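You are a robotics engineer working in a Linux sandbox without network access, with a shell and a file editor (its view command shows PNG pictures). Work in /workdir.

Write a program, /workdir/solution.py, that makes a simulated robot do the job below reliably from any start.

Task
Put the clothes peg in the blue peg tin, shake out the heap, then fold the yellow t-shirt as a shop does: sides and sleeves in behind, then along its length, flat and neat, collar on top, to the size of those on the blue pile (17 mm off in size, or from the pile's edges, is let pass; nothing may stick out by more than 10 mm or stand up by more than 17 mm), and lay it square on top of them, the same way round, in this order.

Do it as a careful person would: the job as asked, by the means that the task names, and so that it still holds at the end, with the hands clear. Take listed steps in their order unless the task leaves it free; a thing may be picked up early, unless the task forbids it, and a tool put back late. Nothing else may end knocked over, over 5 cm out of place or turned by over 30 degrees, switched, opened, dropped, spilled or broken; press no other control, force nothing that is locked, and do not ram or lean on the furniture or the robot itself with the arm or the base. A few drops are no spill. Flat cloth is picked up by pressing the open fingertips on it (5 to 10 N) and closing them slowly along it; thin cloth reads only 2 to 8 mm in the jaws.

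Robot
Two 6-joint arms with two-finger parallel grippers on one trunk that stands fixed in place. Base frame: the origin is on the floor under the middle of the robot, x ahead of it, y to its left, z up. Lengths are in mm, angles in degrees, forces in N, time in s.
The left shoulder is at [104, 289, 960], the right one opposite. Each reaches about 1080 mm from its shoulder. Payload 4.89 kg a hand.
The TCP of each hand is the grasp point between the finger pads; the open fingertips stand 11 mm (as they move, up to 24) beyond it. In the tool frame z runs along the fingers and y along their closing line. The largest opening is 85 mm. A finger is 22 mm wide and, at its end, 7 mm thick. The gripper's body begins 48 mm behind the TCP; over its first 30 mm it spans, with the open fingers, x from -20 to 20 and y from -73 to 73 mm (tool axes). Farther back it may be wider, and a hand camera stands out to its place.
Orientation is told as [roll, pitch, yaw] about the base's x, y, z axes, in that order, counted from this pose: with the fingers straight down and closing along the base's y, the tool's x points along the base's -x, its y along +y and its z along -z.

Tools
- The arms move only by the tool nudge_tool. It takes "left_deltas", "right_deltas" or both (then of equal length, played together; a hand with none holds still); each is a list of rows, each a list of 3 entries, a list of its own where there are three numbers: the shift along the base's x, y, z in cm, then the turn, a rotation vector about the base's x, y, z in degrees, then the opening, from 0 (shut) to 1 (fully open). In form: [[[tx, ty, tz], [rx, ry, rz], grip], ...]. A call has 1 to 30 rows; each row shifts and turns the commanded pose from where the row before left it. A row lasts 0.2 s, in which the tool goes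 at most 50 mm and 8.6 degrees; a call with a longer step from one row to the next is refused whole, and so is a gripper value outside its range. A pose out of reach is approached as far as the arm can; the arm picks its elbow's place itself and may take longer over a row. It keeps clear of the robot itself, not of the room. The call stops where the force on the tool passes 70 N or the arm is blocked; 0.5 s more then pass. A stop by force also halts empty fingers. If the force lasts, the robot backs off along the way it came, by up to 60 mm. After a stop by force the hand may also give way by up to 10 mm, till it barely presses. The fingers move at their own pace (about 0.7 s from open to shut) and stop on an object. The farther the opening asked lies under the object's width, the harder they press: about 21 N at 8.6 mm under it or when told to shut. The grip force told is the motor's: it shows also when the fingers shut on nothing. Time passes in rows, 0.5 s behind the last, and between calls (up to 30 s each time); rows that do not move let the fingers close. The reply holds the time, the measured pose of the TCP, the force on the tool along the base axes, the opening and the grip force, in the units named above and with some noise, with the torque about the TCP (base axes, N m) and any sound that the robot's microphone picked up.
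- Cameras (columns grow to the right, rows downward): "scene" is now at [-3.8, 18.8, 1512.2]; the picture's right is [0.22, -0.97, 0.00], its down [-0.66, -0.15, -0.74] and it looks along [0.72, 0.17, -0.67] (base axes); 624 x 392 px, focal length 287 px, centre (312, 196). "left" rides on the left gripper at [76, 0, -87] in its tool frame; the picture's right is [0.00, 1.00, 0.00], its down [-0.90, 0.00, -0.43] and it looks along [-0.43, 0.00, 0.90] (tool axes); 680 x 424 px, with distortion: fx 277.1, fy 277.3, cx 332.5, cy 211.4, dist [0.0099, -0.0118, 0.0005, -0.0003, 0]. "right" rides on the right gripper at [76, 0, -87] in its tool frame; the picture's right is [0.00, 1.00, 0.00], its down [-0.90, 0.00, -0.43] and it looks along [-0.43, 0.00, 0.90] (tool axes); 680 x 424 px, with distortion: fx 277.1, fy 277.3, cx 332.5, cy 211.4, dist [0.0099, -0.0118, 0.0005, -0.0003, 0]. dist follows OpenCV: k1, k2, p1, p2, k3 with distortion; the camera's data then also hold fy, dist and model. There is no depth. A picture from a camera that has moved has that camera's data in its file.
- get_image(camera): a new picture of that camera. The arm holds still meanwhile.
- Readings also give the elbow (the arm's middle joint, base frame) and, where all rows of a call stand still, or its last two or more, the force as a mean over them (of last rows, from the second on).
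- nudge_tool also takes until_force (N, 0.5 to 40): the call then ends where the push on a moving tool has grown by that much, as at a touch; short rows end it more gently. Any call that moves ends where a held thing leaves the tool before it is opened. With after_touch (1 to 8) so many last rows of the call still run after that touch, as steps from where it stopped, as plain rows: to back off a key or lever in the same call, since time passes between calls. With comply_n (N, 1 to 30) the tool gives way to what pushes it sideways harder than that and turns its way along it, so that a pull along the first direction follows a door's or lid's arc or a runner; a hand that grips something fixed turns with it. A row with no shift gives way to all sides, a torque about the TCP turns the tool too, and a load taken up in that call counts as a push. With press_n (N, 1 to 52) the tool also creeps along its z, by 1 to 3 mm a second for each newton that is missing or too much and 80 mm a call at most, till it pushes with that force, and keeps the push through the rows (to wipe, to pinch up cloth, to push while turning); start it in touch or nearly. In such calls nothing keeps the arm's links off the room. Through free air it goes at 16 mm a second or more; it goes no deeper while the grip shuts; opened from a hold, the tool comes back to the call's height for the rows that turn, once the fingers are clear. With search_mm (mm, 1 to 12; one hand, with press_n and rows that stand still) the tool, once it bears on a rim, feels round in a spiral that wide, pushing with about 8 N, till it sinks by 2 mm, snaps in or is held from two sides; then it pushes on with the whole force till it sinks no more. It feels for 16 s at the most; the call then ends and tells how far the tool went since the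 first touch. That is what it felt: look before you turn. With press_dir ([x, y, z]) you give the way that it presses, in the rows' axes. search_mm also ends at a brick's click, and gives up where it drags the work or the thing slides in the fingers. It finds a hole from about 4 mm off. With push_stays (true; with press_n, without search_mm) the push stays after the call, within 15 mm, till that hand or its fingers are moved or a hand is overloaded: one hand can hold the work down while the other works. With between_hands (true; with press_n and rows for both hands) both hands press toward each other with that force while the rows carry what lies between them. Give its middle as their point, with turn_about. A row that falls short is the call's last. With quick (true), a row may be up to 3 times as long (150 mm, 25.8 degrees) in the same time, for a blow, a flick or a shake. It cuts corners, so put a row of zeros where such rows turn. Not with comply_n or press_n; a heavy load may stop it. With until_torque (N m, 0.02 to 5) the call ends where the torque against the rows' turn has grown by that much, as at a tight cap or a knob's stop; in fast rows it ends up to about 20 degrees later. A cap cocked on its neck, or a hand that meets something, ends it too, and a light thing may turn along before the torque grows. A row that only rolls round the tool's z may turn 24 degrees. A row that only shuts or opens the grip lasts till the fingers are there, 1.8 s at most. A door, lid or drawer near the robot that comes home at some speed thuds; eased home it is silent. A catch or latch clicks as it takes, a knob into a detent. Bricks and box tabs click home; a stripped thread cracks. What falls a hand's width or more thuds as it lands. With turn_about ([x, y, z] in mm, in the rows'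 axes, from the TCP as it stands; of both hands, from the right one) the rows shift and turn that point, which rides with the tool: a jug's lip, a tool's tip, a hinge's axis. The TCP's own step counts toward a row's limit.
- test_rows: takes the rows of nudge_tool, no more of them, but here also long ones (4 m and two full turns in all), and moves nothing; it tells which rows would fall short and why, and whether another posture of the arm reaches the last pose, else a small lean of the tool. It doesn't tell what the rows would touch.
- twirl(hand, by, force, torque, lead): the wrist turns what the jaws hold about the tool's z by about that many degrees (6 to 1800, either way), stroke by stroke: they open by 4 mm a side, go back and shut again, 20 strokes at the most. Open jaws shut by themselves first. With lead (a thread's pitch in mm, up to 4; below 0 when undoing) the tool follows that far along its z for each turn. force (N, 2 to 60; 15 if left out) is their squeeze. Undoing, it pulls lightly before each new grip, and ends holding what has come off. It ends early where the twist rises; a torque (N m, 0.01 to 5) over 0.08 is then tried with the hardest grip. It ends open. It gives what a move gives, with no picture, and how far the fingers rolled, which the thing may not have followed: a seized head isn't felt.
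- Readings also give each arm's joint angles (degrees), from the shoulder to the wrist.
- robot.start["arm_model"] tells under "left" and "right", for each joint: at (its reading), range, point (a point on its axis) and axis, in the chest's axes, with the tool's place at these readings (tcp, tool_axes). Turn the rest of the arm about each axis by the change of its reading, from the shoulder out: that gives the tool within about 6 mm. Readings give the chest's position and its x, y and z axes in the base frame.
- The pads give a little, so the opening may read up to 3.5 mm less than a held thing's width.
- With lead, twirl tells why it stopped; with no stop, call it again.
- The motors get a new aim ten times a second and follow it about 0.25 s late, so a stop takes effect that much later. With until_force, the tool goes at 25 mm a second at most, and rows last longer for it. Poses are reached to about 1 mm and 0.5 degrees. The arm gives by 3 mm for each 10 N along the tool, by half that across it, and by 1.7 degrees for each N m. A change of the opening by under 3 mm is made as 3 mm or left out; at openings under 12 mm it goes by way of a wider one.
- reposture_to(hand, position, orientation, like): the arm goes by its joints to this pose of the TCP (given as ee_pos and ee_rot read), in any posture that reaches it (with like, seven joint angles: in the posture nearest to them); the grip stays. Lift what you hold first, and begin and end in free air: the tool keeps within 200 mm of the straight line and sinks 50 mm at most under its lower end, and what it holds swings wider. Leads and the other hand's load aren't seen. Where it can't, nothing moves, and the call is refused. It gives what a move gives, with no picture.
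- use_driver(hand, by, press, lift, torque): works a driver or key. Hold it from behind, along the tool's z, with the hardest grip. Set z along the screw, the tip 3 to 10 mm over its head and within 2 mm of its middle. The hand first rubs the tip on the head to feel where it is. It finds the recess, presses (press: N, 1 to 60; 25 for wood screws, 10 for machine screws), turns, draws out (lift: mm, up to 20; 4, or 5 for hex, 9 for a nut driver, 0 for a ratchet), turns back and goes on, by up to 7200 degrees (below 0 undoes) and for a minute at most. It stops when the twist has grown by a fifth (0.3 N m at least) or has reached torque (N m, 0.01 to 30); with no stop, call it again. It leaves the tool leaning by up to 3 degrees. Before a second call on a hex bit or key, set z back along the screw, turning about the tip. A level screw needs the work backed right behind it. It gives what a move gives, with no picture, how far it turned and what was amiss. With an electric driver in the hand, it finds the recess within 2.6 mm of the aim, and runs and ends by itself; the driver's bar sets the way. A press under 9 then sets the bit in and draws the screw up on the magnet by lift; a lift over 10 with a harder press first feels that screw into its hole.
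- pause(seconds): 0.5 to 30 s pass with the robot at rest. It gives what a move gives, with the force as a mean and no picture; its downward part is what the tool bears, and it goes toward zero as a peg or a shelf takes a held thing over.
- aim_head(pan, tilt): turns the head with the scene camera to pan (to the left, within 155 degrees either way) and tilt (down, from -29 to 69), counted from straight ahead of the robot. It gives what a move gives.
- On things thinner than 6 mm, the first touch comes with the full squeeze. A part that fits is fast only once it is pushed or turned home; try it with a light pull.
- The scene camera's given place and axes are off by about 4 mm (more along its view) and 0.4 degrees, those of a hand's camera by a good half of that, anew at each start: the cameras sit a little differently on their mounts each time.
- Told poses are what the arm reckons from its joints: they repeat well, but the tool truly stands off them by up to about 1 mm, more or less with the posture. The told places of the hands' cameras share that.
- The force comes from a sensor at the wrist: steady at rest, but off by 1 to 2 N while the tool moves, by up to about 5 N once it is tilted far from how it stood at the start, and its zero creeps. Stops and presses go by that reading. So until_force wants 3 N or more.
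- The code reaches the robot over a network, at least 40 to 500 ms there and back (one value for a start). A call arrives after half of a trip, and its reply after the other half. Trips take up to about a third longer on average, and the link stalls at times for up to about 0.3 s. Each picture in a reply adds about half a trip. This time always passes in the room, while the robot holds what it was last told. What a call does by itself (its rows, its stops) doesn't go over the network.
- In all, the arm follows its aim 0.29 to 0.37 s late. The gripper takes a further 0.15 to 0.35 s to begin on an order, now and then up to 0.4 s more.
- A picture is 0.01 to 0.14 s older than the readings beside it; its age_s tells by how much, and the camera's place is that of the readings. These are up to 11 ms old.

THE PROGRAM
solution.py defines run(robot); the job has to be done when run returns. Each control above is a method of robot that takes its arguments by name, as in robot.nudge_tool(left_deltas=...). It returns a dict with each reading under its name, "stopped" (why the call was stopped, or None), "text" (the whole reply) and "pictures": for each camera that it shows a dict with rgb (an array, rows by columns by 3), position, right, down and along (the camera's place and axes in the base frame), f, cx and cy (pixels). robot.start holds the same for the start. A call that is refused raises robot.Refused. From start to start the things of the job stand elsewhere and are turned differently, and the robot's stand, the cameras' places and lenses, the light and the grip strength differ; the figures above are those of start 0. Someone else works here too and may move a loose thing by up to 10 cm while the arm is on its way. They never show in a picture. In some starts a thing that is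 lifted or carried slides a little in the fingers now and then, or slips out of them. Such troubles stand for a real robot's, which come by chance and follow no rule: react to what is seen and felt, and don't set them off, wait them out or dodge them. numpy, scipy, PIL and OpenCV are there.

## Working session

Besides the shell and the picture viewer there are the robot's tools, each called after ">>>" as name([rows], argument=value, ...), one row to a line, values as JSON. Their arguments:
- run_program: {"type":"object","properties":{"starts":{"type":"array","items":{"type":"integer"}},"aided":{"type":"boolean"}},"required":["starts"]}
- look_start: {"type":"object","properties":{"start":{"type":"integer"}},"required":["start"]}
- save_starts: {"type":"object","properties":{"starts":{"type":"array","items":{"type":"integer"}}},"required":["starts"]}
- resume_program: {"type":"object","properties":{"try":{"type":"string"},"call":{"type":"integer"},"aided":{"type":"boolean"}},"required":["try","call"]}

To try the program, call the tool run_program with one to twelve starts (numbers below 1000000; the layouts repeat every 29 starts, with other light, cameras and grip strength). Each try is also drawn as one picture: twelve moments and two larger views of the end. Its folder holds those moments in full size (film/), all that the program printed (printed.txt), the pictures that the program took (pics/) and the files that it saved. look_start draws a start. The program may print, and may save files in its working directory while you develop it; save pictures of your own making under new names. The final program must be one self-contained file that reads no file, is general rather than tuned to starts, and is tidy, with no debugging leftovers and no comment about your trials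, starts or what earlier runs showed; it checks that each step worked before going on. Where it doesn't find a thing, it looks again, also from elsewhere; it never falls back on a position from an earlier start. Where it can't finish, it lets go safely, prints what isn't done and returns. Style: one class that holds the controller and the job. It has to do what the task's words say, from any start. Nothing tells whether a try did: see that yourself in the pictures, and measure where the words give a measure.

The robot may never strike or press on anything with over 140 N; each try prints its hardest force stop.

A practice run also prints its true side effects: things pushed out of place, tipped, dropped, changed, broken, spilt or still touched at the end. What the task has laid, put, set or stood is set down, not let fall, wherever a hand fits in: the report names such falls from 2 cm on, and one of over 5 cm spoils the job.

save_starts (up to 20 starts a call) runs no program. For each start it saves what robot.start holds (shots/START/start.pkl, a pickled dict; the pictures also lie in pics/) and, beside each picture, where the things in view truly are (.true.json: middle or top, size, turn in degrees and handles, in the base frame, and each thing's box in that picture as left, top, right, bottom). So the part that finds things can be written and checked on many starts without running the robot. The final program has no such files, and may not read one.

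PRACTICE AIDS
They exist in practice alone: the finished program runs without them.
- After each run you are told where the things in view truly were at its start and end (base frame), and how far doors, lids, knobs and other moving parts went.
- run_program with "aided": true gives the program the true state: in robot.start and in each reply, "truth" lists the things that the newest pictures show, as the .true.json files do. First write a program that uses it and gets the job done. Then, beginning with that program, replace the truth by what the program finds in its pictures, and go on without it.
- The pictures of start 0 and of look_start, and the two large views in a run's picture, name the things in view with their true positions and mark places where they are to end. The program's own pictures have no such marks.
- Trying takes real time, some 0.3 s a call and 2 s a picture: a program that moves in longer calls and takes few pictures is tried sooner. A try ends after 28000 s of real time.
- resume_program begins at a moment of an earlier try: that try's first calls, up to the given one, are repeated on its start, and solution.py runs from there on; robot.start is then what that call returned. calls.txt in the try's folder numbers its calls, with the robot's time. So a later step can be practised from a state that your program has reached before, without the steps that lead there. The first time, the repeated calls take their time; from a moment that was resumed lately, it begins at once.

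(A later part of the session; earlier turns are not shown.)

```bash
cd /workdir && sed -n 400,800p dev/src.py
```

```text
        """Poses and grips, row by row, through waypoints that give any of at, by, yaw, lean and grip.

        A lean is a vector, or a number of degrees toward the arm's base.
        """
        wishes = {hand: self.pose[hand] for hand in ways}
        poses = {hand: [self.pose[hand]] for hand in ways}
        grips = {hand: [self.grip[hand]] for hand in ways}
        for stage in zip(*ways.values()):
            goals, count, grip = {}, 1, dict(self.grip)
            for hand, way in zip(ways, stage):
                goal = goals[hand] = wishes[hand].copy()
                goal[:3] = np.add(way.get('at', goal[:3]), way.get('by', 0.))
                goal[3] = way.get('yaw', goal[3])
                lean = way.get('lean', goal[4:])
                goal[4:] = lean * self.homeward(hand, goal) if np.isscalar(lean) else lean
                grip[hand] = way.get('grip', grips[hand][-1])
                change = goal - wishes[hand]
                count = max(count, int(np.ceil(max(np.linalg.norm(change[:3]) / step, np.linalg.norm(change[3:]) / 7.6))))
            starts = wishes
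            for share in np.linspace(0, 1, count + 1)[1:]:
                bends = {hand: (poses[hand][-1] - wishes[hand])[4:] for hand in ways}
                wishes = {hand: starts[hand] + share * (goals[hand] - starts[hand]) for hand in ways}
                row = wishes
                if any(self.balls(hand, row[hand], 0.)[2] < REACH_MARGIN for hand in ways) or self.clearance({**self.pose, **row}, grip) < ARM_GAP:
                    row = self.eased(wishes, bends, grip)
                if row is None:
                    raise RuntimeError('a place is out of reach')
                parts = max(int(max(np.linalg.norm(shift) / 49.5, np.linalg.norm(turn) / 8.4)) + 1
                            for shift, turn in (self.steps([poses[hand][-1], row[hand]]) for hand in ways))
                for hand in ways:
                    poses[hand] += list(np.linspace(poses[hand][-1], row[hand], parts + 1)[1:])
                    grips[hand] += [grip[hand]] * parts
        return {hand: np.array(poses[hand]) for hand in ways}, grips

    @staticmethod
    def steps(poses):
        """The shifts of the TCP and the turns between successive poses."""
        poses = np.array(poses)
        axes = tool_axes(poses)
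        turns = Rotation.from_matrix(axes[1:] @ axes[:-1].transpose(0, 2, 1)).as_rotvec(degrees=True)
        return np.diff(poses[:, :3] - TIP * axes[:, :, 2], axis=0), turns

    def send(self, poses, grips, **options):
        """Play planned rows. Gives False where a touch that was asked for ended them."""
        total = len(next(iter(poses.values()))) - 1
        for first in range(0, total, 30):
            last = min(first + 30, total)
            rows = {}
            for hand in poses:
                shifts, turns = self.steps(poses[hand][first:last + 1])
                rows[hand + '_deltas'] = [[(shift / 10).tolist(), turn.tolist(), float(grip)]
                                          for shift, turn, grip in zip(shifts, turns, grips[hand][first + 1:])]
            self.reading = self.robot.nudge_tool(**rows, **options)
            cut = bool(self.reading['stopped']) or 'out of reach' in self.reading['text']
            for hand in poses:
                self.pose[hand] = poses[hand][last].copy()
                found = self.measured(hand, self.pose[hand][3])
                if cut or np.linalg.norm(found[:3] - self.pose[hand][:3]) > 12:
                    self.pose[hand] = found
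                elif 'press_n' in options:
                    self.pose[hand][:3] = found[:3] - 0.3 * options['press_n'] * UP
                if not cut:
                    self.grip[hand] = grips[hand][last]
                if self.grip[hand] > 0:
                    self.holding.discard(hand)
            if any(self.opening(hand) < 0.8 for hand in self.holding):
                raise RuntimeError('something slipped out of the fingers')
            if cut and ('until_force' in options or 'quick' in options):
                return False
            if cut:
                raise RuntimeError('a move was cut short: %s' % (self.reading['stopped'] or 'out of reach'))
        return True

    def move(self, ways, step=48., **options):
        return self.send(*self.plan(ways, step), **options)

    def flick(self, hands, shifts):
        """Quick rows of shifts: across the line between the hands, outward along it, and up."""
        path = np.cumsum([(0, 0, 0)] + shifts, 0)
        angle = self.held_line()[1]
        poses = {hand: self.pose[hand] + np.c_[path[:, :2] @ [heading(angle - 90), SIDE[hand] * heading(angle)], path[:, 2], 0 * path]
                 for hand in hands}
        self.send(poses, {hand: [self.grip[hand]] * len(path) for hand in hands}, quick=True)

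    def travel(self, goals, before=(), after=()):
        """Take empty hands to their goals, one after the other where they would meet on the way."""
        options = [{hand: [goal] for hand, goal in goals.items()}]
        if len(goals) == 2:
            options += [{first: [goals[first], {}], OTHER[first]: [{}, goals[OTHER[first]]]} for first in HANDS]
        for option in options:
            try:
                rows = self.plan({hand: [*before, *ways, *after] for hand, ways in option.items()}, 48.)
            except RuntimeError:
                continue
            return self.send(*rows)
        raise RuntimeError('the hands find no way to their places')

    # ------------------------------------------------------------------ looking

    def picture(self, camera):
        return self.robot.get_image(camera=camera)['pictures'][camera]

    def hover(self, places):
        """Raise the hands, open, over places (x, y, height above the table)."""
        goals = {hand: dict(at=(x, y, self.table + height), yaw=0., lean=(-6., 0.), grip=1.)
                 for hand, (x, y, height) in places.items()}
        low = min(self.pose[hand][2] for hand in places) < self.table + 90
        self.travel(goals, before=[dict(by=25 * UP), dict(by=48 * UP)] if low else [])

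    def pictures_from(self, places):
        self.hover(places)
        return [self.picture(hand) for hand in places]

    def look(self, height, **places):
        """Maps of the shirt and of its print at a height above the table, from the hands' cameras."""
        for places in (places, dict(left=(830, 380, 340), right=(760, -250, 370))):
            cloth, motif, views = 0., 0., 0
            for picture in self.pictures_from(places):
                maps, seen = lay_on_map(picture, np.dstack(shirt_masks(picture)), self.table + height)
                cloth, motif, views = cloth + seen * maps[..., 0], motif + seen * maps[..., 1], views + seen
            cloth = largest(cloth > 0.55 * np.maximum(views, 1))
            if area_of(cloth) > 8000:
                return cloth, cloth & (motif > 0.5 * views)
        raise RuntimeError('the shirt is not in view')

    def find_edge(self):
        """See where the table's near edge runs."""
        for place in ((660, -60, 370), (620, -150, 330)):
            picture = self.pictures_from({'right': place})[0]
            colours, seen = lay_on_map(picture, picture['rgb'], self.table)
            band = np.abs(GRID[0, :, 1] - place[1]) < 300
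            profile, seen = np.median(colours[:90, band], 1), seen[:90, band].all(1)
            change = np.abs(profile[2:] - profile[:-2]).sum(1) * seen[:-2]
            change[change < change.max() / 2] = 0
            rows = np.flatnonzero((change > 0) & (np.abs(np.arange(len(change)) - change.argmax()) < 3))
            if change.max() > 30:
                self.edge = float(np.average(GRID[rows + 1, 0, 0], weights=change[rows]))
                return
        raise RuntimeError('the edge of the table is not in view')

    def tints(self, picture, height):
        """Maps of what is much bluer than the table, and of what is browner."""
        colours, seen = lay_on_map(picture, cv2.GaussianBlur(picture['rgb'], (0, 0), 0.6), height)
        on_table = seen & (np.abs(GRID[..., 1]) < 600) & (GRID[..., 0] > 620)
        red, green, blue = np.moveaxis((colours + 2) / (np.median(colours[on_table], 0) + 2), -1, 0)
        return seen & (blue > 1.45 * red), seen & (red > 1.17 * green) & (red > 1.3 * blue)

    @staticmethod
    def boxes(mask, widths, lengths):
        """The parts of a map whose rectangles have a width and a length in these ranges."""
        labels, _ = ndimage.label(mask)
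        parts = (labels == label for label in np.flatnonzero(np.bincount(labels.ravel()) > 60) if label)
        found = ((part, box_of(part)) for part in parts)
        return [(part, box) for part, box in found if widths[0] < box[1] < widths[1] and lengths[0] < box[2] < lengths[1]]

    # ------------------------------------------------------------------ the peg

    def see_peg_and_tin(self, picture):
        """The rectangles of the peg and of the tin, each None where the picture does not show it."""
        tins = self.boxes(self.tints(picture, self.table + 26)[0], (75, 120), (105, 150))
        tin = max(tins, key=lambda entry: entry[0].sum())[1] if tins else None
        brown = ndimage.binary_closing(self.tints(picture, self.table + 8)[1] & (GRID[..., 1] < 640), iterations=2)
        pegs = [box for _, box in self.boxes(brown, (9, 30), (56, 90))]
        peg = min(pegs, key=lambda box: abs(box[1] - 17) + abs(box[2] - 73)) if pegs else None
        return peg, tin

    def find_peg_and_tin(self):
        for place in ((860, 470, 260), (800, 400, 370), (700, 480, 300), (800, 250, 300)):
            peg, tin = self.see_peg_and_tin(self.pictures_from({'left': place})[0])
            if peg is not None and tin is not None:
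                return peg, tin
        raise RuntimeError('the peg or its tin is not in view')

    def stow_peg(self):
        """Set the peg down in the tin, until a look shows it there."""
        for _ in range(6):
            peg, tin = self.find_peg_and_tin()
            offset = np.abs(to_shirt(np.array([*tin[0], tin[3]]), peg[0]))
            if offset[0] < tin[1] / 2 - 8 and offset[1] < tin[2] / 2 - 8:
                return
            try:
                if self.take_peg(peg):
                    self.set_peg_down(tin)
            except RuntimeError:
                self.let_go()
        raise RuntimeError('the peg did not get into the tin')

    def take_peg(self, peg):
        for _ in range(3):
            yaw = wrap(2 * peg[3]) / 2
            self.move({'left': [dict(at=(*peg[0], self.table + 70), yaw=yaw, lean=0, grip=1.)]})
            before, peg = peg, self.see_peg_and_tin(self.picture('left'))[0]
            if peg is None:
                return False
            if np.linalg.norm(peg[0] - before[0]) < 12:
                break
        yaw += wrap(2 * (peg[3] - yaw)) / 2
        self.move({'left': [dict(at=(*peg[0], self.table + 45), yaw=yaw, grip=0.5), dict(by=-28 * UP)]})
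        if self.move({'left': [dict(by=-30 * UP)]}, step=4., until_force=4.) or self.pose['left'][2] > self.table + 5:
            return False
        self.move({'left': [dict(by=4.5 * UP), dict(grip=0.)]})
        if not 8 < self.opening('left') < 24:
            self.move({'left': [dict(grip=0.5)]})
            return False
        self.holding.add('left')
        return True

    def set_peg_down(self, tin):
        yaw = self.pose['left'][3]
        self.move({'left': [dict(by=70 * UP), dict(at=(*tin[0], self.table + 110), yaw=yaw + wrap(2 * (tin[3] - yaw)) / 2)]})
        self.move({'left': [dict(at=(*tin[0], self.table + 45))]})
        self.move({'left': [dict(by=-48 * UP)]}, step=4., until_force=4.)
        self.move({'left': [dict(by=2 * UP), dict(grip=0.38)]})

    # ------------------------------------------------------------------ the pile

    def over_pile(self):
        return self.pile[0] - 75, self.pile[1], 310

    def find_pile(self):
        """See the frame of the pile, at its middle."""
        for place in ([] if self.pile is None else [self.over_pile()]) + [(740, -290, 350), (700, -200, 370), (700, -420, 370)]:
            blue = self.tints(self.pictures_from({'right': place})[0], self.table + 36)[0]
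            found = self.boxes(ndimage.binary_opening(blue, iterations=2), (160, 230), (200, 280))
            if found:
                part, (middle, _, _, angle) = found[0]
                ends = [edge_along(part, middle, side * heading(angle), 160) for side in (1, -1)]
                angle = wrap(angle + 180 * (ends[1] < ends[0]))
                self.pile = np.array([*(middle + 7.5 * heading(angle)), angle])
                return
        raise RuntimeError('the blue pile is not in view')

    # ------------------------------------------------------------------ pinching and carrying cloth

    def pinch_poses(self, hand, place, across, spin, strictness, lean):
        """Poses that put both fingertips on a place, with their costs; they should close along `across`."""
        swivel, tilt = (grid.ravel() for grid in np.meshgrid(np.arange(-180., 180., 15.), np.arange(-48., 49., 4.)))
        azimuth = angle_of(-self.homeward(hand, place))
        yaw = azimuth + wrap(across - 90 + swivel - azimuth)
        ahead = heading(yaw).T
        edge = -9 * np.clip(tilt / 6, -1, 1)
        poses = np.c_[place[:2] + (edge * np.cos(np.radians(tilt)))[:, None] * ahead,
                      place[2] + 9 * np.abs(np.sin(np.radians(tilt))), yaw, tilt[:, None] * ahead]
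        centres, radii, spare = self.balls(hand, poses, self.PINCH_GRIP)
        good = ((centres[:, 4:, 2] - radii[4:]).min(1) > place[2] + 18) & (spare > REACH_MARGIN + 3)
        good &= (np.abs(yaw - azimuth) < 150) & (np.abs(yaw + spin - azimuth) < 135)
        costs = (strictness * np.abs(wrap(2 * swivel)) / 2 + 0.6 * np.linalg.norm(poses[:, 4:] - lean, axis=1)
                 + 0.04 * np.abs(yaw - self.pose[hand][3]) + 0.04 * np.abs(yaw + spin - azimuth))
        order = [index for index in np.argsort(costs) if good[index]][:45]
        return poses[order], costs[order]

    def choose_pinch(self, places, across, spin=0., strictness=1., grip=PINCH_GRIP, lean=(0., 0.)):
        """The best poses for one hand or both at these places, or None."""
        found = {hand: self.pinch_poses(hand, np.asarray(places[hand], float), across, spin, strictness, lean) for hand in places}
        if any(len(found[hand][1]) == 0 or places[hand][0] < self.edge + 16 for hand in places):
            return None
        if len(found) == 1:
            return {hand: poses[0] for hand, (poses, _) in found.items()}
        left, right = (index.ravel() for index in np.indices([len(found[hand][1]) for hand in HANDS]))
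        pairs = {'left': found['left'][0][left], 'right': found['right'][0][right]}
        gaps = self.clearance(pairs, dict.fromkeys(HANDS, grip))
        costs = found['left'][1][left] + found['right'][1][right] + np.maximum(30 - gaps, 0) + 1e4 * (gaps < 16)
        best = np.argmin(costs)
        return {hand: pairs[hand][best] for hand in HANDS} if costs[best] < 1e4 else None

    def pinch(self, poses, grip=PINCH_GRIP, wanted=0.8):
        """Press the open fingertips on the cloth and close them along it; once more where they hold less than wanted."""
        if poses is None:
            raise RuntimeError('the cloth is out of reach')
        self.travel({hand: dict(at=pose[:3] + 55 * UP, yaw=pose[3], lean=pose[4:], grip=grip) for hand, pose in poses.items()},
                    after=[dict(by=-40 * UP), dict(by=-10 * UP), dict(by=(2.6 - 16 * grip) * UP)])
        self.move({hand: [{}, {}, dict(grip=0.)] for hand in poses}, press_n=7., press_dir=[0., 0., -1.])
        shallow = [hand for hand in poses if self.opening(hand) < wanted]
        if shallow:
            self.move({hand: [dict(by=5 * UP), dict(grip=grip), {}, {}, dict(at=poses[hand][:3] + UP)] for hand in shallow})
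            self.move({hand: [{}, {}, dict(grip=0.)] for hand in shallow}, press_n=9., press_dir=[0., 0., -1.])
        if any(self.opening(hand) < 0.8 for hand in poses):
            raise RuntimeError('the fingers caught no cloth')
        self.holding |= set(poses)

    def held_line(self):
        """The middle between the hands, the direction from the right to the left one and their distance."""
        left, right = (self.pose[hand][:3] for hand in HANDS)
        return (left + right) / 2, 90 + wrap(angle_of(left - right) - 90), float(np.linalg.norm(left - right))

    def carry_ways(self, stations, splay):
        """Waypoints that take what both hands hold through stations of middle, direction, distance and lean."""
        middle, start, distance = self.held_line()
        state = np.array([*middle, start, distance])
        ways = {hand: [] for hand in HANDS}
        for middle, angle, distance, lean in stations:
            goal = np.array([*middle, angle, distance])
            for state in np.linspace(state, goal, 2 + int(abs(goal[3] - state[3]) / 16.1))[1:]:
                for hand in HANDS:
                    place = state[:3] + np.append(SIDE[hand] * state[4] / 2 * heading(state[3]), 0)
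                    leaning = lean * self.homeward(hand, place) if np.isscalar(lean) else lean
                    ways[hand].append(dict(at=place, yaw=self.pose[hand][3] + state[3] - start, lean=leaning + splay * SIDE[hand] * heading(state[3])))
        return ways

    def carry(self, stations, step=48., then=(), splay=0.):
        self.move({hand: [*way, *then] for hand, way in self.carry_ways(stations, splay).items()}, step)

    def lay_down(self, end, way, angle, distance, length, drag):
        """Lay the hanging cloth on the table, drawing it along `way` until the hands are at `end`."""
        run = length + drag
        profile = ((run, length + 25), (run, length + 5), (run - 35, length - 20), (0.45 * run, 0.5 * length), (25, 42), (0, 20))
        self.carry([((*(end - back * heading(way)), self.table + up), angle, distance, 10.) for back, up in profile], 36., [dict(grip=0.45)])

    def grasp_for(self, places, across, angle, strictness):
        """Pinches at two places from which the hands can turn on until their line is at an angle; None if there are none."""
        start = 90 + wrap(angle_of(places['left'] - places['right']) - 90)
        return self.choose_pinch({hand: self.on_floor(places[hand], 1) for hand in HANDS}, across, angle - start, strictness)

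    def hang(self, length):
        """Lift the shirt by both hands' pinches until it hangs, and shake it; gives the hands' distance."""
        middle, start, distance = self.held_line()
        self.carry([(middle + 60 * UP, start, distance - 10, 15.),
                    ((790, 140, self.table + length + 45), np.clip(start, 55, 110), distance - 22, length / 10)])
        distance = self.pull_taut(4) - 6
        self.flick(HANDS, [(0, -3, 0), (0, -30, 90), (0, 0, 0), (0, 30, -120), (0, 0, 30), (0, 0, 0), (0, 0, 0)])
        return distance

    def print_faces_head(self):
        """Whether the head sees the print on the shirt that hangs from both hands."""
        picture = self.picture('scene')
        middle, angle, _ = self.held_line()
        corners = [middle + (*(out * heading(angle)), -down) for out in (-90, 90) for down in (20, 330)]
        columns, rows = (np.round(index).astype(int) for index in project(picture, corners))
        return shirt_masks(picture)[1][rows.min():rows.max(), columns.min():columns.max()].sum() > 15

    def lay_out(self, places, across, length, strictness, swap):
        """Shake the shirt by two places at one end, and lay it along the table's edge, face up.

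        The left hand takes the left or farther place. Swapping the hands turns the shirt end for end.
        """
        places = sorted(places, key=lambda place: -place @ (0.6, 1))
        poses = swap and self.grasp_for(dict(zip(HANDS, places[::-1])), across, 0., strictness)
        self.pinch(poses or self.grasp_for(dict(zip(HANDS, places)), across, 0., strictness))
        distance = self.hang(length)
        side = -1 if self.print_faces_head() else 1
        self.lay_down(np.array([795., 180 + side * (length - 195)]), 90. * side, 0., distance, length, 20.)

    def pull_taut(self, steps):
        """Part the hands until the cloth between them pulls; gives their distance."""
        way = np.append(heading(self.held_line()[1]), 0)
        slack = (self.force('right') - self.force('left')) @ way / 2
        for _ in range(steps):
            self.move({hand: [dict(by=6 * SIDE[hand] * way)] for hand in HANDS})
            if (self.force('right') - self.force('left')) @ way / 2 - slack > 1.2:
                break
        return self.held_line()[2]

    def let_go(self):
        """Lower whatever the hands still hold onto the middle of the table, and open them."""
        self.holding.clear()
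        for attempt in range(3):
            holders = [hand for hand in HANDS if self.grip[hand] == 0 and self.opening(hand) >= 0.8
                       and (self.pose[hand][2] > self.table + 50 or self.pose[hand][0] < self.edge)]
            try:
                if len(holders) == 2 and attempt == 0:
                    self.lay_down(np.array([660., 160.]), 180., 90., min(self.held_line()[2], 440.) - 10, 280., 0.)
                elif holders:
                    self.lay_down_alone(max(holders, key=lambda hand: self.pose[hand][2]))
                break
            except RuntimeError:
                continue
        self.move({hand: [dict(grip=max(self.grip[hand], 0.5))] for hand in HANDS})

    def lay_down_alone(self, hand):
        other = OTHER[hand]
        self.move({other: [dict(grip=max(self.grip[other], 0.5))]})
        self.hover({other: (620, 130 + 330 * SIDE[other], 330)})
        self.move({hand: [dict(by=max(self.table + 300 - self.pose[hand][2], 0) * UP),
                          dict(at=(880, 130, max(self.pose[hand][2], self.table + 400)), yaw=0., lean=40),
                          dict(at=(700, 130, self.table + 30), lean=15)]})

    # ------------------------------------------------------------------ shaking out

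    def loose_end(self, cloth):
        """The place on the end that sticks out farthest from the heap, and the way that it points."""
        depth = -signed_distance(cloth)
        core = depth > min(45., 0.7 * depth.max())
        beyond = signed_distance(core) * cloth * (GRID[..., 0] > self.edge + 28)
        end = GRID[np.unravel_index(np.argmax(beyond), beyond.shape)]
        place = within_corner(cloth, end)
        return place, angle_of(end - place)

    def sideways(self, hand, lean=80.):
        """The hand pointing ahead and inward, nearly level, with its fingers side by side."""
        yaw = -45. * SIDE[hand]
        return dict(yaw=yaw, lean=-lean * heading(yaw))

    def waiting(self, hand):
        return dict(at=self.HANG + (-203, 213 * SIDE[hand], -414), grip=1., **self.sideways(hand))

    def lowest_point(self, hand):
        """The lowest end of the hanging shirt, from its outlines in the head's and this hand's pictures."""
        ranges = [np.arange(low, high, 6.) for low, high in zip(self.HANG[:2] - 150, self.HANG[:2] + (190, 150))]
        voxels = np.stack(np.meshgrid(*ranges, np.arange(self.table + 60, self.HANG[2] - 120, 6.)), -1).reshape(-1, 3)
        for picture in (self.picture('scene'), self.picture(hand)):
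            mask = shirt_masks(picture)[0]
```

```bash
cd /workdir && sed -n 800,1200p dev/src.py
```

```text
            mask = shirt_masks(picture)[0]
            column, row = (np.round(index).astype(int) for index in project(picture, voxels))
            inside = (column >= 0) & (column < mask.shape[1]) & (row >= 0) & (row < mask.shape[0])
            voxels = voxels[inside][mask[row[inside], column[inside]]]
        if len(voxels) < 30:
            raise RuntimeError('the shirt does not hang from the hand')
        bottom = np.sort(voxels[:, 2])[2]
        low = voxels[voxels[:, 2] < bottom + 8]
        seed = low[np.argmin(np.linalg.norm(low - np.median(low, 0), axis=1))]
        near = voxels[(voxels[:, 2] < bottom + 26) & (np.linalg.norm(voxels[:, :2] - seed[:2], axis=1) < 35)]
        return np.array([*near[:, :2].mean(0), max(bottom, self.table + 160)])

    def bite_lowest(self, hand):
        """Take the lowest end of the shirt that the other hand holds up; tells whether it is held."""
        ahead = tool_axes(self.pose[hand])[0, :, 2]
        self.move({hand: [dict(at=self.lowest_point(hand) + 10 * UP - 86 * ahead)]})
        bite = self.lowest_point(hand) + 18 * UP + 27 * ahead
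        self.move({hand: [dict(at=bite - 70 * ahead), dict(at=bite), dict(grip=0.)]}, step=35.)
        if self.opening(hand) < 0.8:
            self.move({hand: [dict(by=-90 * ahead, grip=1.), self.waiting(hand)]})
            return False
        self.holding.add(hand)
        return True

    def shake_out(self, cloth):
        """Lift the heap by an end, take the end that hangs lowest, shake the shirt between them and lay it down."""
        place, across = self.loose_end(cloth)
        holder = 'left' if place[1] > 60 else 'right'
        self.move({OTHER[holder]: [self.waiting(OTHER[holder])]})
        self.pinch(self.choose_pinch({holder: self.on_floor(place, 2)}, across, strictness=0.2))
        self.move({holder: [dict(by=130 * UP), dict(at=self.HANG, **self.sideways(holder))]})
        for turn in range(5):
            taker = OTHER[holder]
            self.flick([holder], [(0, 0, 90), (0, 0, -90)] * 2 + [(0, 0, 0)] * 3)
            if not self.bite_lowest(taker):
                continue
            if self.held_line()[2] > 385 - 15 * turn:
                break
            self.move({holder: [dict(grip=1.)]})
            rest = self.waiting(holder)
            self.move({holder: [dict(at=(*rest['at'][:2], self.HANG[2])), rest], taker: [dict(by=150 * UP), dict(at=self.HANG)]})
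            holder = taker
        else:
            raise RuntimeError('no two far ends of the shirt were caught')
        middle, _, distance = self.held_line()
        centre_y = max(115., self.pile[1] + 395)
        ways = {hand: [] for hand in HANDS}
        for share in (1 / 3, 2 / 3, 1.):
            centre = middle + share * ((850, centre_y, self.table + 345) - middle)
            arm = distance / 2 * np.array([0, *heading(90 * (1 - share) * SIDE[holder])])
            for hand in HANDS:
                ways[hand].append(dict(at=centre + SIDE[hand] * arm, **self.sideways(hand, 80 - 35 * share)))
        self.move(ways)
        distance = self.pull_taut(6) - 20
        self.flick(HANDS, [(0, -10, 0)] + [(70, 0, 0), (-70, 0, 0), (-70, 0, 0), (70, 0, 0)] * 2 + [(0, 0, 0)] * 3
                   + [(0, -50, 100), (0, 0, 0), (0, 50, -140), (0, -50, 140), (0, 0, 0), (0, 50, -140), (0, 0, 40), (0, 0, 0)])
        self.lay_down(np.array([650., centre_y]), 180., 90., distance, 300., 10.)

    def lay_by_shoulders(self, cloth, frame, face_up):
        """Lay the shirt out from a hold at its shoulders, which frees the hem."""
        insides = to_table(frame, [(125, 72), (-125, 72)])
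        places = [inside + (max(edge_along(cloth, inside, heading(frame[2]), 50), 20) - 22) * heading(frame[2]) for inside in insides]
        self.lay_out(places, frame[2], 360., 0.3, not face_up and abs(wrap(frame[2] + 90)) < 30)

    def lay_by_hem(self, cloth, corners, face_up):
        """Lay the shirt out from a hold at its hem, which frees the collar."""
        along = angle_of(corners[1] - corners[0])
        self.lay_out([within_corner(cloth, corner) for corner in corners], along + 90, 390., 0.15, face_up and abs(along) < 30)

    def flat_frame(self, cloth, motif, corners):
        """The frame of the shirt if it lies spread along the table's edge, face up; else None."""
        if corners is None or area_of(motif) < 1100:
            return None
        middle = GRID[largest(motif)].mean(0)
        angle = angle_of(middle - corners.mean(0))
        guess = np.array([*to_table(np.array([*middle, angle]), -PRINT), angle])
        frame, score = refine_frame(signed_distance(cloth), guess, SHOULDER_WEIGHTS)
        hem = np.abs(to_shirt(frame, corners))
        flat = score > 0.62 and (np.abs(hem - HEM) < (30, 24)).all() and (np.abs(to_shirt(frame, middle) - PRINT) < 16).all()
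        return frame if flat and abs(wrap(frame[2] + 90)) < 25 else None

    def spread(self):
        """Get the shirt to lie flat and face up along the table's edge; gives its frame and its hem's corners."""
        self.robot.aim_head(pan=5, tilt=28)
        tried = self.tried
        for _ in range(40):
            if self.reading['time_s'] > GIVE_UP_TIME:
                break
            try:
                places = dict(left=(695, 310, 370), right=(660, 30, 370)) if tried else dict(left=(830, 250, 300), right=(790, -130, 300))
                cloth, motif = self.look(4., **places)
                on_pile = np.mean(self.floor(GRID[cloth], 20.) > self.table) > 0.5
                if on_pile:
                    cloth, motif = self.look(PILE_HEIGHT + 12, right=self.over_pile())
                face_up = area_of(motif) > 900
                corners, misfit = find_hem(cloth)
                frame = self.flat_frame(cloth, motif, corners)
                if frame is not None and misfit < 6.5:
                    return frame, corners
                frame, score = find_frame(cloth, COLLAR_WEIGHTS)
                choices = ['hem'] * (misfit < 6.5) + ['shoulders'] * (score > 0.595) + ['hem'] * (misfit < 13)
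                if on_pile or not tried or tried[-1] == 'fold':
                    choices = []
                end_for_end = face_up and misfit < 6.5 and abs(angle_of(corners[1] - corners[0])) < 30
                again = end_for_end or len(set(choices)) == 1
                step = next((step for step in choices if tried[-2:] != [step] * 2 and (again or tried[-1] != step)), 'ends')
                tried.append(step)
                if step == 'hem':
                    self.lay_by_hem(cloth, corners, face_up)
                elif step == 'shoulders':
                    self.lay_by_shoulders(cloth, frame, face_up)
                else:
                    self.shake_out(cloth)
            except RuntimeError:
                self.let_go()
        raise RuntimeError('the shirt did not come to lie flat')

    # ------------------------------------------------------------------ checking the folds

    def expect(self, flaw, *measures):
        """Measures come with their least and greatest values. A flaw starts the folding over, or is noted when time is short."""
        if any(not low <= value <= high for values, low, high in measures for value in np.atleast_1d(values)):
            if self.reading['time_s'] < FUSSY_TIME:
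                raise RuntimeError(flaw)
            self.flaws.append(flaw)

    def see_strip(self, sides):
        """The map of the face-down shirt, and its frame from its hem and from those of its sides that are folded."""
        cloth, motif = self.look(6., left=(780, 220, 330), right=(680, 0, 330))
        frame = np.array([self.edge - OVERHANG, GRID[cloth][:, 1].min() + 100, 180.])
        stations = np.arange(90., 381., 15.)
        frame = centred(frame, stations, np.mean([side_edge(cloth, frame, side, stations) - side * FOLD for side in sides], 0))
        hem = end_edge(cloth, frame, 1, range(-70, 71, 20))
        frame = np.array([*to_table(frame, (0, np.median(hem) - HEM[1])), frame[2]])
        if area_of(motif) > 300 or abs(wrap(frame[2] - 180)) > 15 or not 15 < self.edge - frame[0] < 90:
            raise RuntimeError('the shirt does not lie face down across the table')
        self.expect('a side is not folded straight', (np.ptp(hem), 0, 20),
                    *((side * side_edge(cloth, frame, side, np.arange(75., 406., 15.)) - FOLD, -16, 13) for side in sides))
        return cloth, frame

    def see_one_side_folded(self):
        cloth, frame = self.see_strip([1])
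        self.expect('the open side does not lie flat', (-side_edge(cloth, frame, -1, np.arange(260., 406., 15.)), 135, 180),
                    (-to_shirt(frame, GRID[cloth])[:, 0].min(), 205, 285))
        return cloth, frame

    def see_both_sides_folded(self):
        return self.see_strip([1, -1])

    def see_packet(self, angle, height, **places):
        """The map of the folded shirt whose collar points about this way, its frame level with its collar, and its length."""
        cloth, motif = self.look(height, **places)
        frame = np.array([*(GRID[cloth].mean(0) + 115 * heading(angle)), angle])
        stations = np.arange(55., 196., 14.)
        for _ in range(2):
            frame = centred(frame, stations, np.mean([side_edge(cloth, frame, side, stations) for side in (1, -1)], 0))
        uv = to_shirt(frame, GRID[cloth])
        top = np.percentile(uv[:, 1], 0.05) - 7      # the collar's tips lie lower than the map, and show short
        bottom = end_edge(cloth, frame, 1, range(-70, 71, 20))
        width = np.median(side_edge(cloth, frame, 1, stations) - side_edge(cloth, frame, -1, stations))
        length = np.median(bottom) - top
        if area_of(motif) < 1100 or not 150 < width < 230 or not 185 < length < 270:
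            raise RuntimeError('the shirt is not folded with its front on top')
        self.expect('the folded shirt is off in size', (width - WIDTH, -16, 15), (length - LENGTH, -15, 16))
        self.expect('the folded shirt is not neat', (np.abs(uv[:, 0]).max() - width / 2, -11, 11), (uv[:, 1].max() - np.median(bottom), -11, 11),
                    (to_shirt(frame, GRID[motif].mean(0))[0] - PRINT[0], -25, 25))
        return cloth, np.array([*to_table(frame, (0, top)), frame[2]]), length

    def see_packet_and_pile(self):
        self.hover({'left': (720, 190, 250)})
        self.find_pile()
        return self.see_packet(0., 14., left=(720, 190, 250), right=(700, -50, 250))

    # ------------------------------------------------------------------ folding

    def snap(self):
        pass

    def fold_first_side(self, frame, corners):
        """Lift the shirt by its near fold line and lay it face down, collar to the robot, so that this side falls on its back."""
        self.tried.append('fold')
        far, near = corners
        along = unit(far - near)
        places = {'left': near + (HEM[0] - FOLD - 13) * along + 20 * heading(frame[2]), 'right': to_table(frame, (-FOLD - 13, 50))}
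        self.pinch(self.grasp_for(places, angle_of(along), 0., 1.), 0.52, 2.9)
        distance = self.hang(335.)
        end = np.array([self.edge + 44 - OVERHANG + distance / 2, -45.])
        profile = ((360, 355), (360, 337), (312, 304), (155, 165), (22, 34), (0, 14))
        self.carry([((*(end + (0, back)), self.table + up), 0., distance, 0.) for back, up in profile], 32.)
        self.move({hand: [dict(grip=0.25), dict(by=(0, -10, 20)), dict(by=(0, -10, 30))] for hand in HANDS})

    def fold_second_side(self, cloth, frame):
        """Take the cuff and the hem's corner of the side that still lies open, and turn it onto the back."""
        uv = to_shirt(frame, GRID[cloth]) * (-1, 1)
        tip = uv[np.argmax(uv @ (1, -0.1))]
        corner = uv[np.argmax(uv @ (1, 1) * (uv[:, 1] > 330))]
        held = {'left': corner + (-14, -15), 'right': tip + (-26, 20)}
        self.pinch(self.choose_pinch({hand: self.on_floor(to_table(frame, held[hand] * (-1, 1)), 1) for hand in HANDS}, frame[2] + 90, strictness=0.5))
        ways = {hand: [] for hand in HANDS}
        for hand, angles, least in (('left', (10, 30, 70, 115, 155, 180), 15.), ('right', (25, 55, 90, 125, 155, 180), 24.)):
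            line = FOLD + 4
            radius, v = held[hand] - (line, 0)
            for out, rise in map(heading, angles):
                place = to_table(frame, (-line - (radius - 16 * (out <= 0)) * out, v))
                ways[hand].append(dict(at=(*place, self.table + max(0.8 * radius * rise, least))))
        ways['right'][0]['lean'] = (-26., -14.)      # to pass under the left forearm
        self.move(ways, step=24.)
        self.move({hand: [dict(grip=0.25), dict(by=(0, -12, 4)), dict(by=(0, -14, 8)), dict(by=(0, -10, 30))] for hand in HANDS})

    def fold_length(self, cloth, frame):
        """Grip the shoulders where they overhang the table, draw the strip nearer, and turn the collar over onto the hem."""
        ahead, angle = -heading(frame[2]), wrap(frame[2] - 90)
        depth = (self.edge - 8 - 75 * abs(ahead[1]) - frame[0]) / ahead[0]
        sides = [side_edge(cloth, frame, side, [depth + 28, depth + 43]).mean() for side in (1, -1)]
        middle, distance = to_table(frame, (np.mean(sides), depth)), sides[0] - sides[1] - 36

        def ways(*path):
            return {hand: [dict(at=(*(middle + SIDE[hand] * distance / 2 * heading(angle) + out * ahead), self.table + up), grip=grip,
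                                yaw=angle - 90 - 90 * SIDE[hand], lean=-72 * ahead) for out, up, grip in path] for hand in HANDS}

        self.travel({hand: way[0] for hand, way in ways((-55, 115, 1.)).items()}, after=[dict(by=-132 * UP)])
        self.move(ways((10, -17, 1.), (25, -7, 1.), (25, 46, 1.), (25, 46, 1.)), step=16.)
        self.snap()
        self.move(ways((25, 46, 0.)))
        if any(self.opening(hand) < 0.8 for hand in HANDS):
            self.move(ways((25, 46, 1.), (25, 46, 1.), (25, 46, 1.), (25, 46, 1.), (25, -10, 1.), (-55, -17, 1.)), step=16.)
            raise RuntimeError('the fingers caught no cloth')
        self.holding |= set(HANDS)
        self.snap()
        nearest = self.edge - 107 - middle[0]
        fold, radius = nearest + HEM[1] + 44 - LENGTH - depth, LENGTH - 5 - depth
        path = [(-30, 40, 58), (nearest, 60, 40), (fold - 0.62 * radius, 0.72 * radius, 38), (fold, 0.9 * radius, 25),
                (fold + 0.5 * radius, 0.68 * radius, 10), (fold + radius - 28, 60, -5), (fold + radius, 26, -10)]
        self.carry([((*(middle + out * ahead), self.table + up), angle, distance, -lean * ahead) for out, up, lean in path], 26.)
        self.move({hand: [dict(grip=0.3), dict(by=(*(20 * ahead), 10)), dict(by=(*(45 * ahead), 8)), dict(by=30 * UP)] for hand in HANDS}, step=16.)

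    # ------------------------------------------------------------------ onto the pile

    def lift_packet(self, cloth, frame, length):
        """Sweep all layers of both sides, below the shoulders, into the fingers, and lift the packet until it hangs."""
        grip, back = 0.5, -heading(frame[2])
        outward = {hand: SIDE[hand] * heading(frame[2] + 90) for hand in HANDS}
        rims = {hand: to_table(frame, (side_edge(cloth, frame, SIDE[hand], [self.HOLD])[0], self.HOLD)) for hand in HANDS}
        self.travel({hand: dict(at=(*(rims[hand] - 9 * outward[hand]), self.table + 65), yaw=frame[2],
                                lean=self.SPLAY * outward[hand], grip=grip) for hand in HANDS}, after=[dict(by=-45 * UP), dict(by=-15 * UP)])
        sweeps = {hand: [dict(by=(*(-6.3 * outward[hand]), 0), grip=share * grip) for share in (0.7, 0.4, 0.)] for hand in HANDS}
        self.move({hand: [{}, {}, *sweeps[hand], {}, {}] for hand in HANDS}, press_n=7., press_dir=[0., 0., -1.])
        if any(self.opening(hand) < 0.8 for hand in HANDS):
            raise RuntimeError('the fingers caught no cloth')
        self.holding |= set(HANDS)
        self.snap()
        middle, angle, distance = self.held_line()
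        hanging = length - self.HOLD
        self.carry([(middle + (*(out * back), up), angle, distance, lean * back)
                    for out, up, lean in ((8, 30, 10), (0.7 * hanging, hanging, 20), (hanging, hanging + 70, 25))], 24., splay=self.SPLAY)

    def lay_packet(self, goal, top, length):
        """Lay the hanging packet with its middle at a goal.

        Where the left arm does not reach that far, the packet is laid short and the right hand draws it home.
        """
        ahead, angle, distance, hanging = heading(goal[2]), goal[2] + 90, self.held_line()[2], length - self.HOLD
        profile = ((hanging + 6, hanging + 25, 30), (hanging + 6, hanging + 2, 30), (0.5 * hanging, 0.55 * hanging, 35),
                   (12, 52, 36), (-2, 30, 34), (0, 17, 28))
        for short in np.arange(0., 141., 10.)[:, None] * heading(goal[2] - 55):
            end = goal[:2] + (length / 2 - self.HOLD) * ahead - short
            stations = [((*(end - out * ahead), top + up), angle, distance, -lean * ahead) for out, up, lean in profile]
            try:
                poses, grips = self.plan(self.carry_ways(stations, self.SPLAY), 22.)
            except RuntimeError:
                continue
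            if np.linalg.norm(poses['left'][:, 4:], axis=1).max() < 58:
                break
        else:
            raise RuntimeError('the pile is out of reach')
        self.send(poses, grips)
        self.snap()
        outward = {hand: np.append(SIDE[hand] * heading(angle), 0) for hand in HANDS}
        away = {hand: [dict(grip=0.3), dict(by=14 * outward[hand] + 4 * UP), dict(by=14 * outward[hand] + 12 * UP), dict(by=40 * UP)] for hand in HANDS}
        if short.any():
            self.move({'left': away.pop('left')}, step=14.)
            self.move({'right': [dict(by=(*short, 0))]}, step=8.)
            self.snap()
        self.move(away, step=14.)

    def lay_on_pile(self, cloth, frame, length):
        self.lift_packet(cloth, frame, length)
        self.lay_packet(self.pile, self.table + PILE_HEIGHT, length)

    def draw_square(self, cloth, frame, length, goal):
        """Draw the packet toward its goal, by the place on its rim that brings it nearest."""
        holds = [((side_edge(cloth, frame, side, [v])[0] - 12 * side, v), 90 * side) for side in (1, -1) for v in (70, 115, 160, length - 22)]
        holds += [((u, length - 14), 180) for u in (-45, 0, 45)]
        hold, outward = min(holds, key=lambda entry: left_by_drag(frame, goal, length, entry[0]))
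        self.pinch(self.choose_pinch({'right': self.on_floor(to_table(frame, hold), 3)}, frame[2] + outward), 0.45)
        pull = to_table(goal, hold) - to_table(frame, hold) - 5 * heading(frame[2] + outward)      # the pinch itself draws outward
        self.move({'right': [dict(by=8 * UP), dict(by=(*pull, 0), yaw=self.pose['right'][3] + wrap(goal[2] - frame[2]))]}, step=8.)
        self.move({'right': [dict(grip=0.4), dict(by=15 * UP), dict(by=40 * UP)]})

    def see_top(self):
        """Places on the packet, in the pile's frame, and how far they rise above the level of its top."""
        patch = np.stack(np.meshgrid(np.arange(-115., 116., 1.25), np.arange(-130., 131., 1.25), indexing='ij'), -1)
        for back, height in ((35, 230), (50, 170)):
            pictures = [self.pictures_from({'right': (self.pile[0] - back, self.pile[1] + shift, PILE_HEIGHT + height)})[0] for shift in (-55, 55)]
            surface, sure = relief(pictures, to_table(self.pile, patch), self.table + PILE_HEIGHT + np.arange(-14., 70., 1.5))
            self.trace_relief(surface, sure, pictures)
            if sure.mean() > 0.2:
                return patch[sure], surface[sure] - np.median(surface[sure])
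        self.flaws.append('the top of the folded shirt could not be made out')
        return np.zeros((1, 2)), np.zeros(1)

    def pat_down(self, places, rises):
        """Press the shut fingertips on the highest places."""
        pats = []
        while rises.max() > 5 and len(pats) < 6:
            peak = places[np.argmax(rises)]
            spot = np.clip(peak, (-78, -90), (78, 90))      # not so near its rim that the pile tips
            rises = rises * (np.linalg.norm(places - spot, axis=1) > 32) * (np.linalg.norm(places - peak, axis=1) > 20)
            pats.append(dict(at=(*to_table(self.pile, spot), self.table + PILE_HEIGHT + 55), yaw=self.pile[2], lean=0, grip=0.))
        self.move({'right': pats[:1]})
        self.move({'right': [way for pat in pats for way in (pat, {}, dict(by=-48 * UP), {}, {}, pat)]}, step=25.)

    def tidy_up(self):
        """Square the packet on the pile and pat it flat, until a look shows both."""
        self.hover({'left': (695, 310, 370)})
        for tries_left in range(7, -1, -1):
            cloth, frame, length = self.see_packet(self.pile[2], PILE_HEIGHT + 12, right=self.over_pile())
            goal = np.array([*to_table(self.pile, (0, -length / 2)), self.pile[2]])
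            corners = [(u, v) for u in (-WIDTH / 2, WIDTH / 2) for v in (0, length)]
            miss = np.abs(to_shirt(goal, to_table(frame, corners)) - corners).max()
            if miss > 9 + 2 * (tries_left < 6) and tries_left > 1:
                self.draw_square(cloth, frame, length, goal)
                continue
            places, rises = self.see_top()
            if rises.max() < 10 + 3 * (tries_left < 5) or not tries_left:
                break
            self.pat_down(places, rises)
        self.expect('the shirt does not lie square on the pile', (miss, 0, 13))
        self.expect('the folded shirt stands up somewhere', (rises.max(), 0, 16))

    def trace_relief(self, *a):
        pass

    # ------------------------------------------------------------------ the job

    def attempt(self, see, act):
        """Act on what a look shows; after a miss or a slip, let go and look again."""
        for tries_left in (2, 1, 0):
            seen = see()
            try:
                return act(*seen)
            except RuntimeError:
                if not tries_left:
                    raise
                self.let_go()

    def fold_onto_pile(self):
        """Shake out and fold the shirt, from the start again while a step leaves it untidy."""
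        for rounds_left in range(7, -1, -1):
            self.flaws = []
            try:
                self.attempt(self.spread, self.fold_first_side)
                self.attempt(self.see_one_side_folded, self.fold_second_side)
                self.attempt(self.see_both_sides_folded, self.fold_length)
                self.attempt(self.see_packet_and_pile, self.lay_on_pile)
                return self.tidy_up()
            except RuntimeError:
                if not rounds_left or self.reading['time_s'] > GIVE_UP_TIME:
                    raise
                self.let_go()

    def run(self):
        undone = ['the peg in its tin', 'the shirt shaken out, folded and laid on the pile']
        try:
            self.stow_peg()
            undone.pop(0)
            self.find_pile()
            self.find_edge()
            self.fold_onto_pile()
            undone.pop(0)
        except (RuntimeError, self.robot.Refused) as trouble:
            print('Stopped: %s. Not done: %s.' % (trouble, '; '.join(undone)))
        try:
            self.let_go()
            self.hover({'left': (620, 330, 330), 'right': (620, -200, 330)})
        except (RuntimeError, self.robot.Refused) as trouble:
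            print('The hands are not drawn back: %s.' % trouble)
        if not undone:
            print('Not done well: %s.' % '; '.join(sorted(set(self.flaws))) if self.flaws else 'Done.')


def run(robot):
    ShirtFolder(robot).run()
```

```bash
cd /workdir && cat dev/tail.py && ls dev && ls runs/032_start27 | head -30
```

```text
# ---------------------------------------------------------------- development only
import re, time, pickle, traceback
STARTS = __STARTS__
def say(*a):
    with open('log.txt', 'a') as f: print(*a, file=f)
def short(v):
    if isinstance(v, np.ndarray): return np.round(v, 1).tolist() if v.size < 12 else '#'
    if isinstance(v, dict): return {k: short(x) for k, x in v.items()} if 'rgb' not in v else 'pic'
    if isinstance(v, (list, tuple)): return [short(x) for x in v]
    if isinstance(v, (float, np.floating)): return round(float(v), 2)
    return v
def traced(f):
    def g(*a, **k):
        r = f(*a, **k); say('   ', f.__name__, '->', short(r)); return r
    return g
find_frame = traced(find_frame); find_hem = traced(find_hem)
class Spy:
    def __init__(self, robot): self._r = robot; self.n = 0; self.t0 = time.time(); self.shirt = None; self.t = 0
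    def __getattr__(self, k):
        f = getattr(self._r, k)
        if k in ('start', 'Refused'): return f
        def g(**kw):
            r = f(**kw); self.n += 1
            for t in r.get('truth') or []:
                if k == 'get_image' and kw['camera'] != 'scene' and t['name'] == 'yellow t-shirt' and t != self.shirt and t['top_z'] < 900:
                    self.shirt = t; say('    TRUTH', self.n, kw, {a: b for a, b in t.items() if a not in ('name', 'box', 'centre')})
            if k == 'nudge_tool':
                self.t = r['time_s']
                note = ' | '.join(l for l in r['text'].split('\n') if not re.match(r'(time_s|left_|right_|chest|head|left joints|right joints)', l))
                say(f"n={self.n} t={r['time_s']:.1f} real={time.time()-self.t0:.0f} rows={[len(v) for a, v in kw.items() if 'deltas' in a]} {[a for a in kw if 'deltas' not in a]} stop={r['stopped']}",
                    *[f"{h[0].upper()} {r[h+'_ee_pos']} F{r[h+'_wrist_force']} o={r[h+'_opening']}" for h in HANDS], note[:200])
            return r
        return g
class Dev(ShirtFolder):
    limit = 700
    def send(self, poses, grips, **k):
        if self.robot.t > self.limit: raise TimeoutError
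        gap = self.clearance({**self.pose, **poses}, {h: max(grips.get(h, [self.grip[h]])) for h in HANDS}).min()
        if gap < 11: say('    GAP', round(gap))
        try: return super().send(poses, grips, **k)
        finally:
            for h in poses:
                e = np.linalg.norm(self.measured(h, 0)[:3] - poses[h][-1][:3])
                if e > 6 and not k: say('    LAG', h, round(e))
    def expect(self, flaw, *measures):
        say('    EXPECT', flaw, [(short(np.min(v)), short(np.max(v))) if np.ndim(v) else short(v) for v, _, _ in measures])
        return super().expect(flaw, *measures)
    def trace_relief(self, surface, sure, pictures):
        pickle.dump((pictures, self.pile), open(f'relief_{self.robot.n:03d}.pkl', 'wb'))
        say('    RELIEF med %.0f rise %.0f sure %.2f' % (np.median(surface[sure]) - 782, surface[sure].max() - np.median(surface[sure]), sure.mean()))
    def snap(self):
        for c in self.snaps: self.picture(c)
    snaps = ('scene',)
    def pictures_from(self, places):
        self.pics = super().pictures_from(places); return self.pics
    def look(self, *a, **k):
        r = super().look(*a, **k)
        ims = [lay_on_map(p, p['rgb'], self.table + a[0]) for p in self.pics]
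        im = np.where((ims[0][1] & ((GRID[..., 1] > 170) | ~ims[-1][1]))[..., None], ims[0][0], ims[-1][0])
        np.savez_compressed(f'look_{self.robot.n:03d}.npz', cloth=r[0], motif=r[1], im=im.astype(np.uint8), stage=self.stage)
        return r
def staged(name):
    f = getattr(ShirtFolder, name)
    def g(self, *a, **k):
        say('==', name, short(a), short(k), 't=%d' % self.robot.t)
        if not name.startswith('see_'): self.stage = name
        try:
            r = f(self, *a, **k)
            if name.startswith('see_'): say('    ->', short(r))
            if name == 'find_pile': say('    ->', short(self.pile))
            return r
        except RuntimeError as e:
            say('   ERROR', name, e)
            pass
            raise
    setattr(Dev, name, g)
for n in __STAGES__: staged(n)
for n in __TRACED__: setattr(Dev, n, traced(getattr(ShirtFolder, n)))
def run(robot):
    d = Dev(Spy(robot)); d.stage = ''
    s = STARTS.get(tuple(round(x) for x in robot.start['left_ee_pos']), -1)
    __VARIANT__
    try: d.run()
    except Exception as e:
        say(traceback.format_exc()); print('FAILED', d.stage, repr(e)[:90])
    say('pile', short(d.pile), 'edge', short(d.edge), 'tried', d.tried); print('t=%d' % d.robot.t, ''.join(x[0] for x in d.tried))
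base.py
build.py
col.py
crop.py
dry.py
e1.py
e2.py
e3.py
e4.py
e5.py
ev.py
last_e5.py
lg.sh
list.py
looks.py
mock.py
p1.py
pk.py
sc0.png
sc1.png
sc2.png
sc3.png
seq.py
sheet.py
src.py
src_v1.py
src_v2.py
src_v3.py
src_v4.py
src_v5.py
src_v6.py
src_v7.py
st.py
stg.py
t1.py
t10.py
t11.py
t12.py
t13.py
t14.py
t15.py
t16.py
t17.py
t18.py
t19.py
t2.py
t20.py
t21.py
t22.py
t23.py
t3.py
t4.py
t5.py
t6.py
t7.py
t8.py
t9.py
tail.py
util.py
v.png
variant.py
vw.py
x1.py
x2.py
x3.py
x4.py
x5.py
x6.py
x7.py
x8.py
x9.py
xb.py
xdry.py
calls.txt
film
film.png
log.txt
look_021.npz
look_040.npz
look_054.npz
look_068.npz
look_081.npz
look_095.npz
look_102.npz
look_115.npz
look_120.npz
look_138.npz
look_152.npz
look_166.npz
look_179.npz
look_192.npz
look_205.npz
look_212.npz
look_225.npz
look_236.npz
look_241.npz
look_243.npz
look_261.npz
look_274.npz
look_288.npz
pics
printed.txt
solution.py
```

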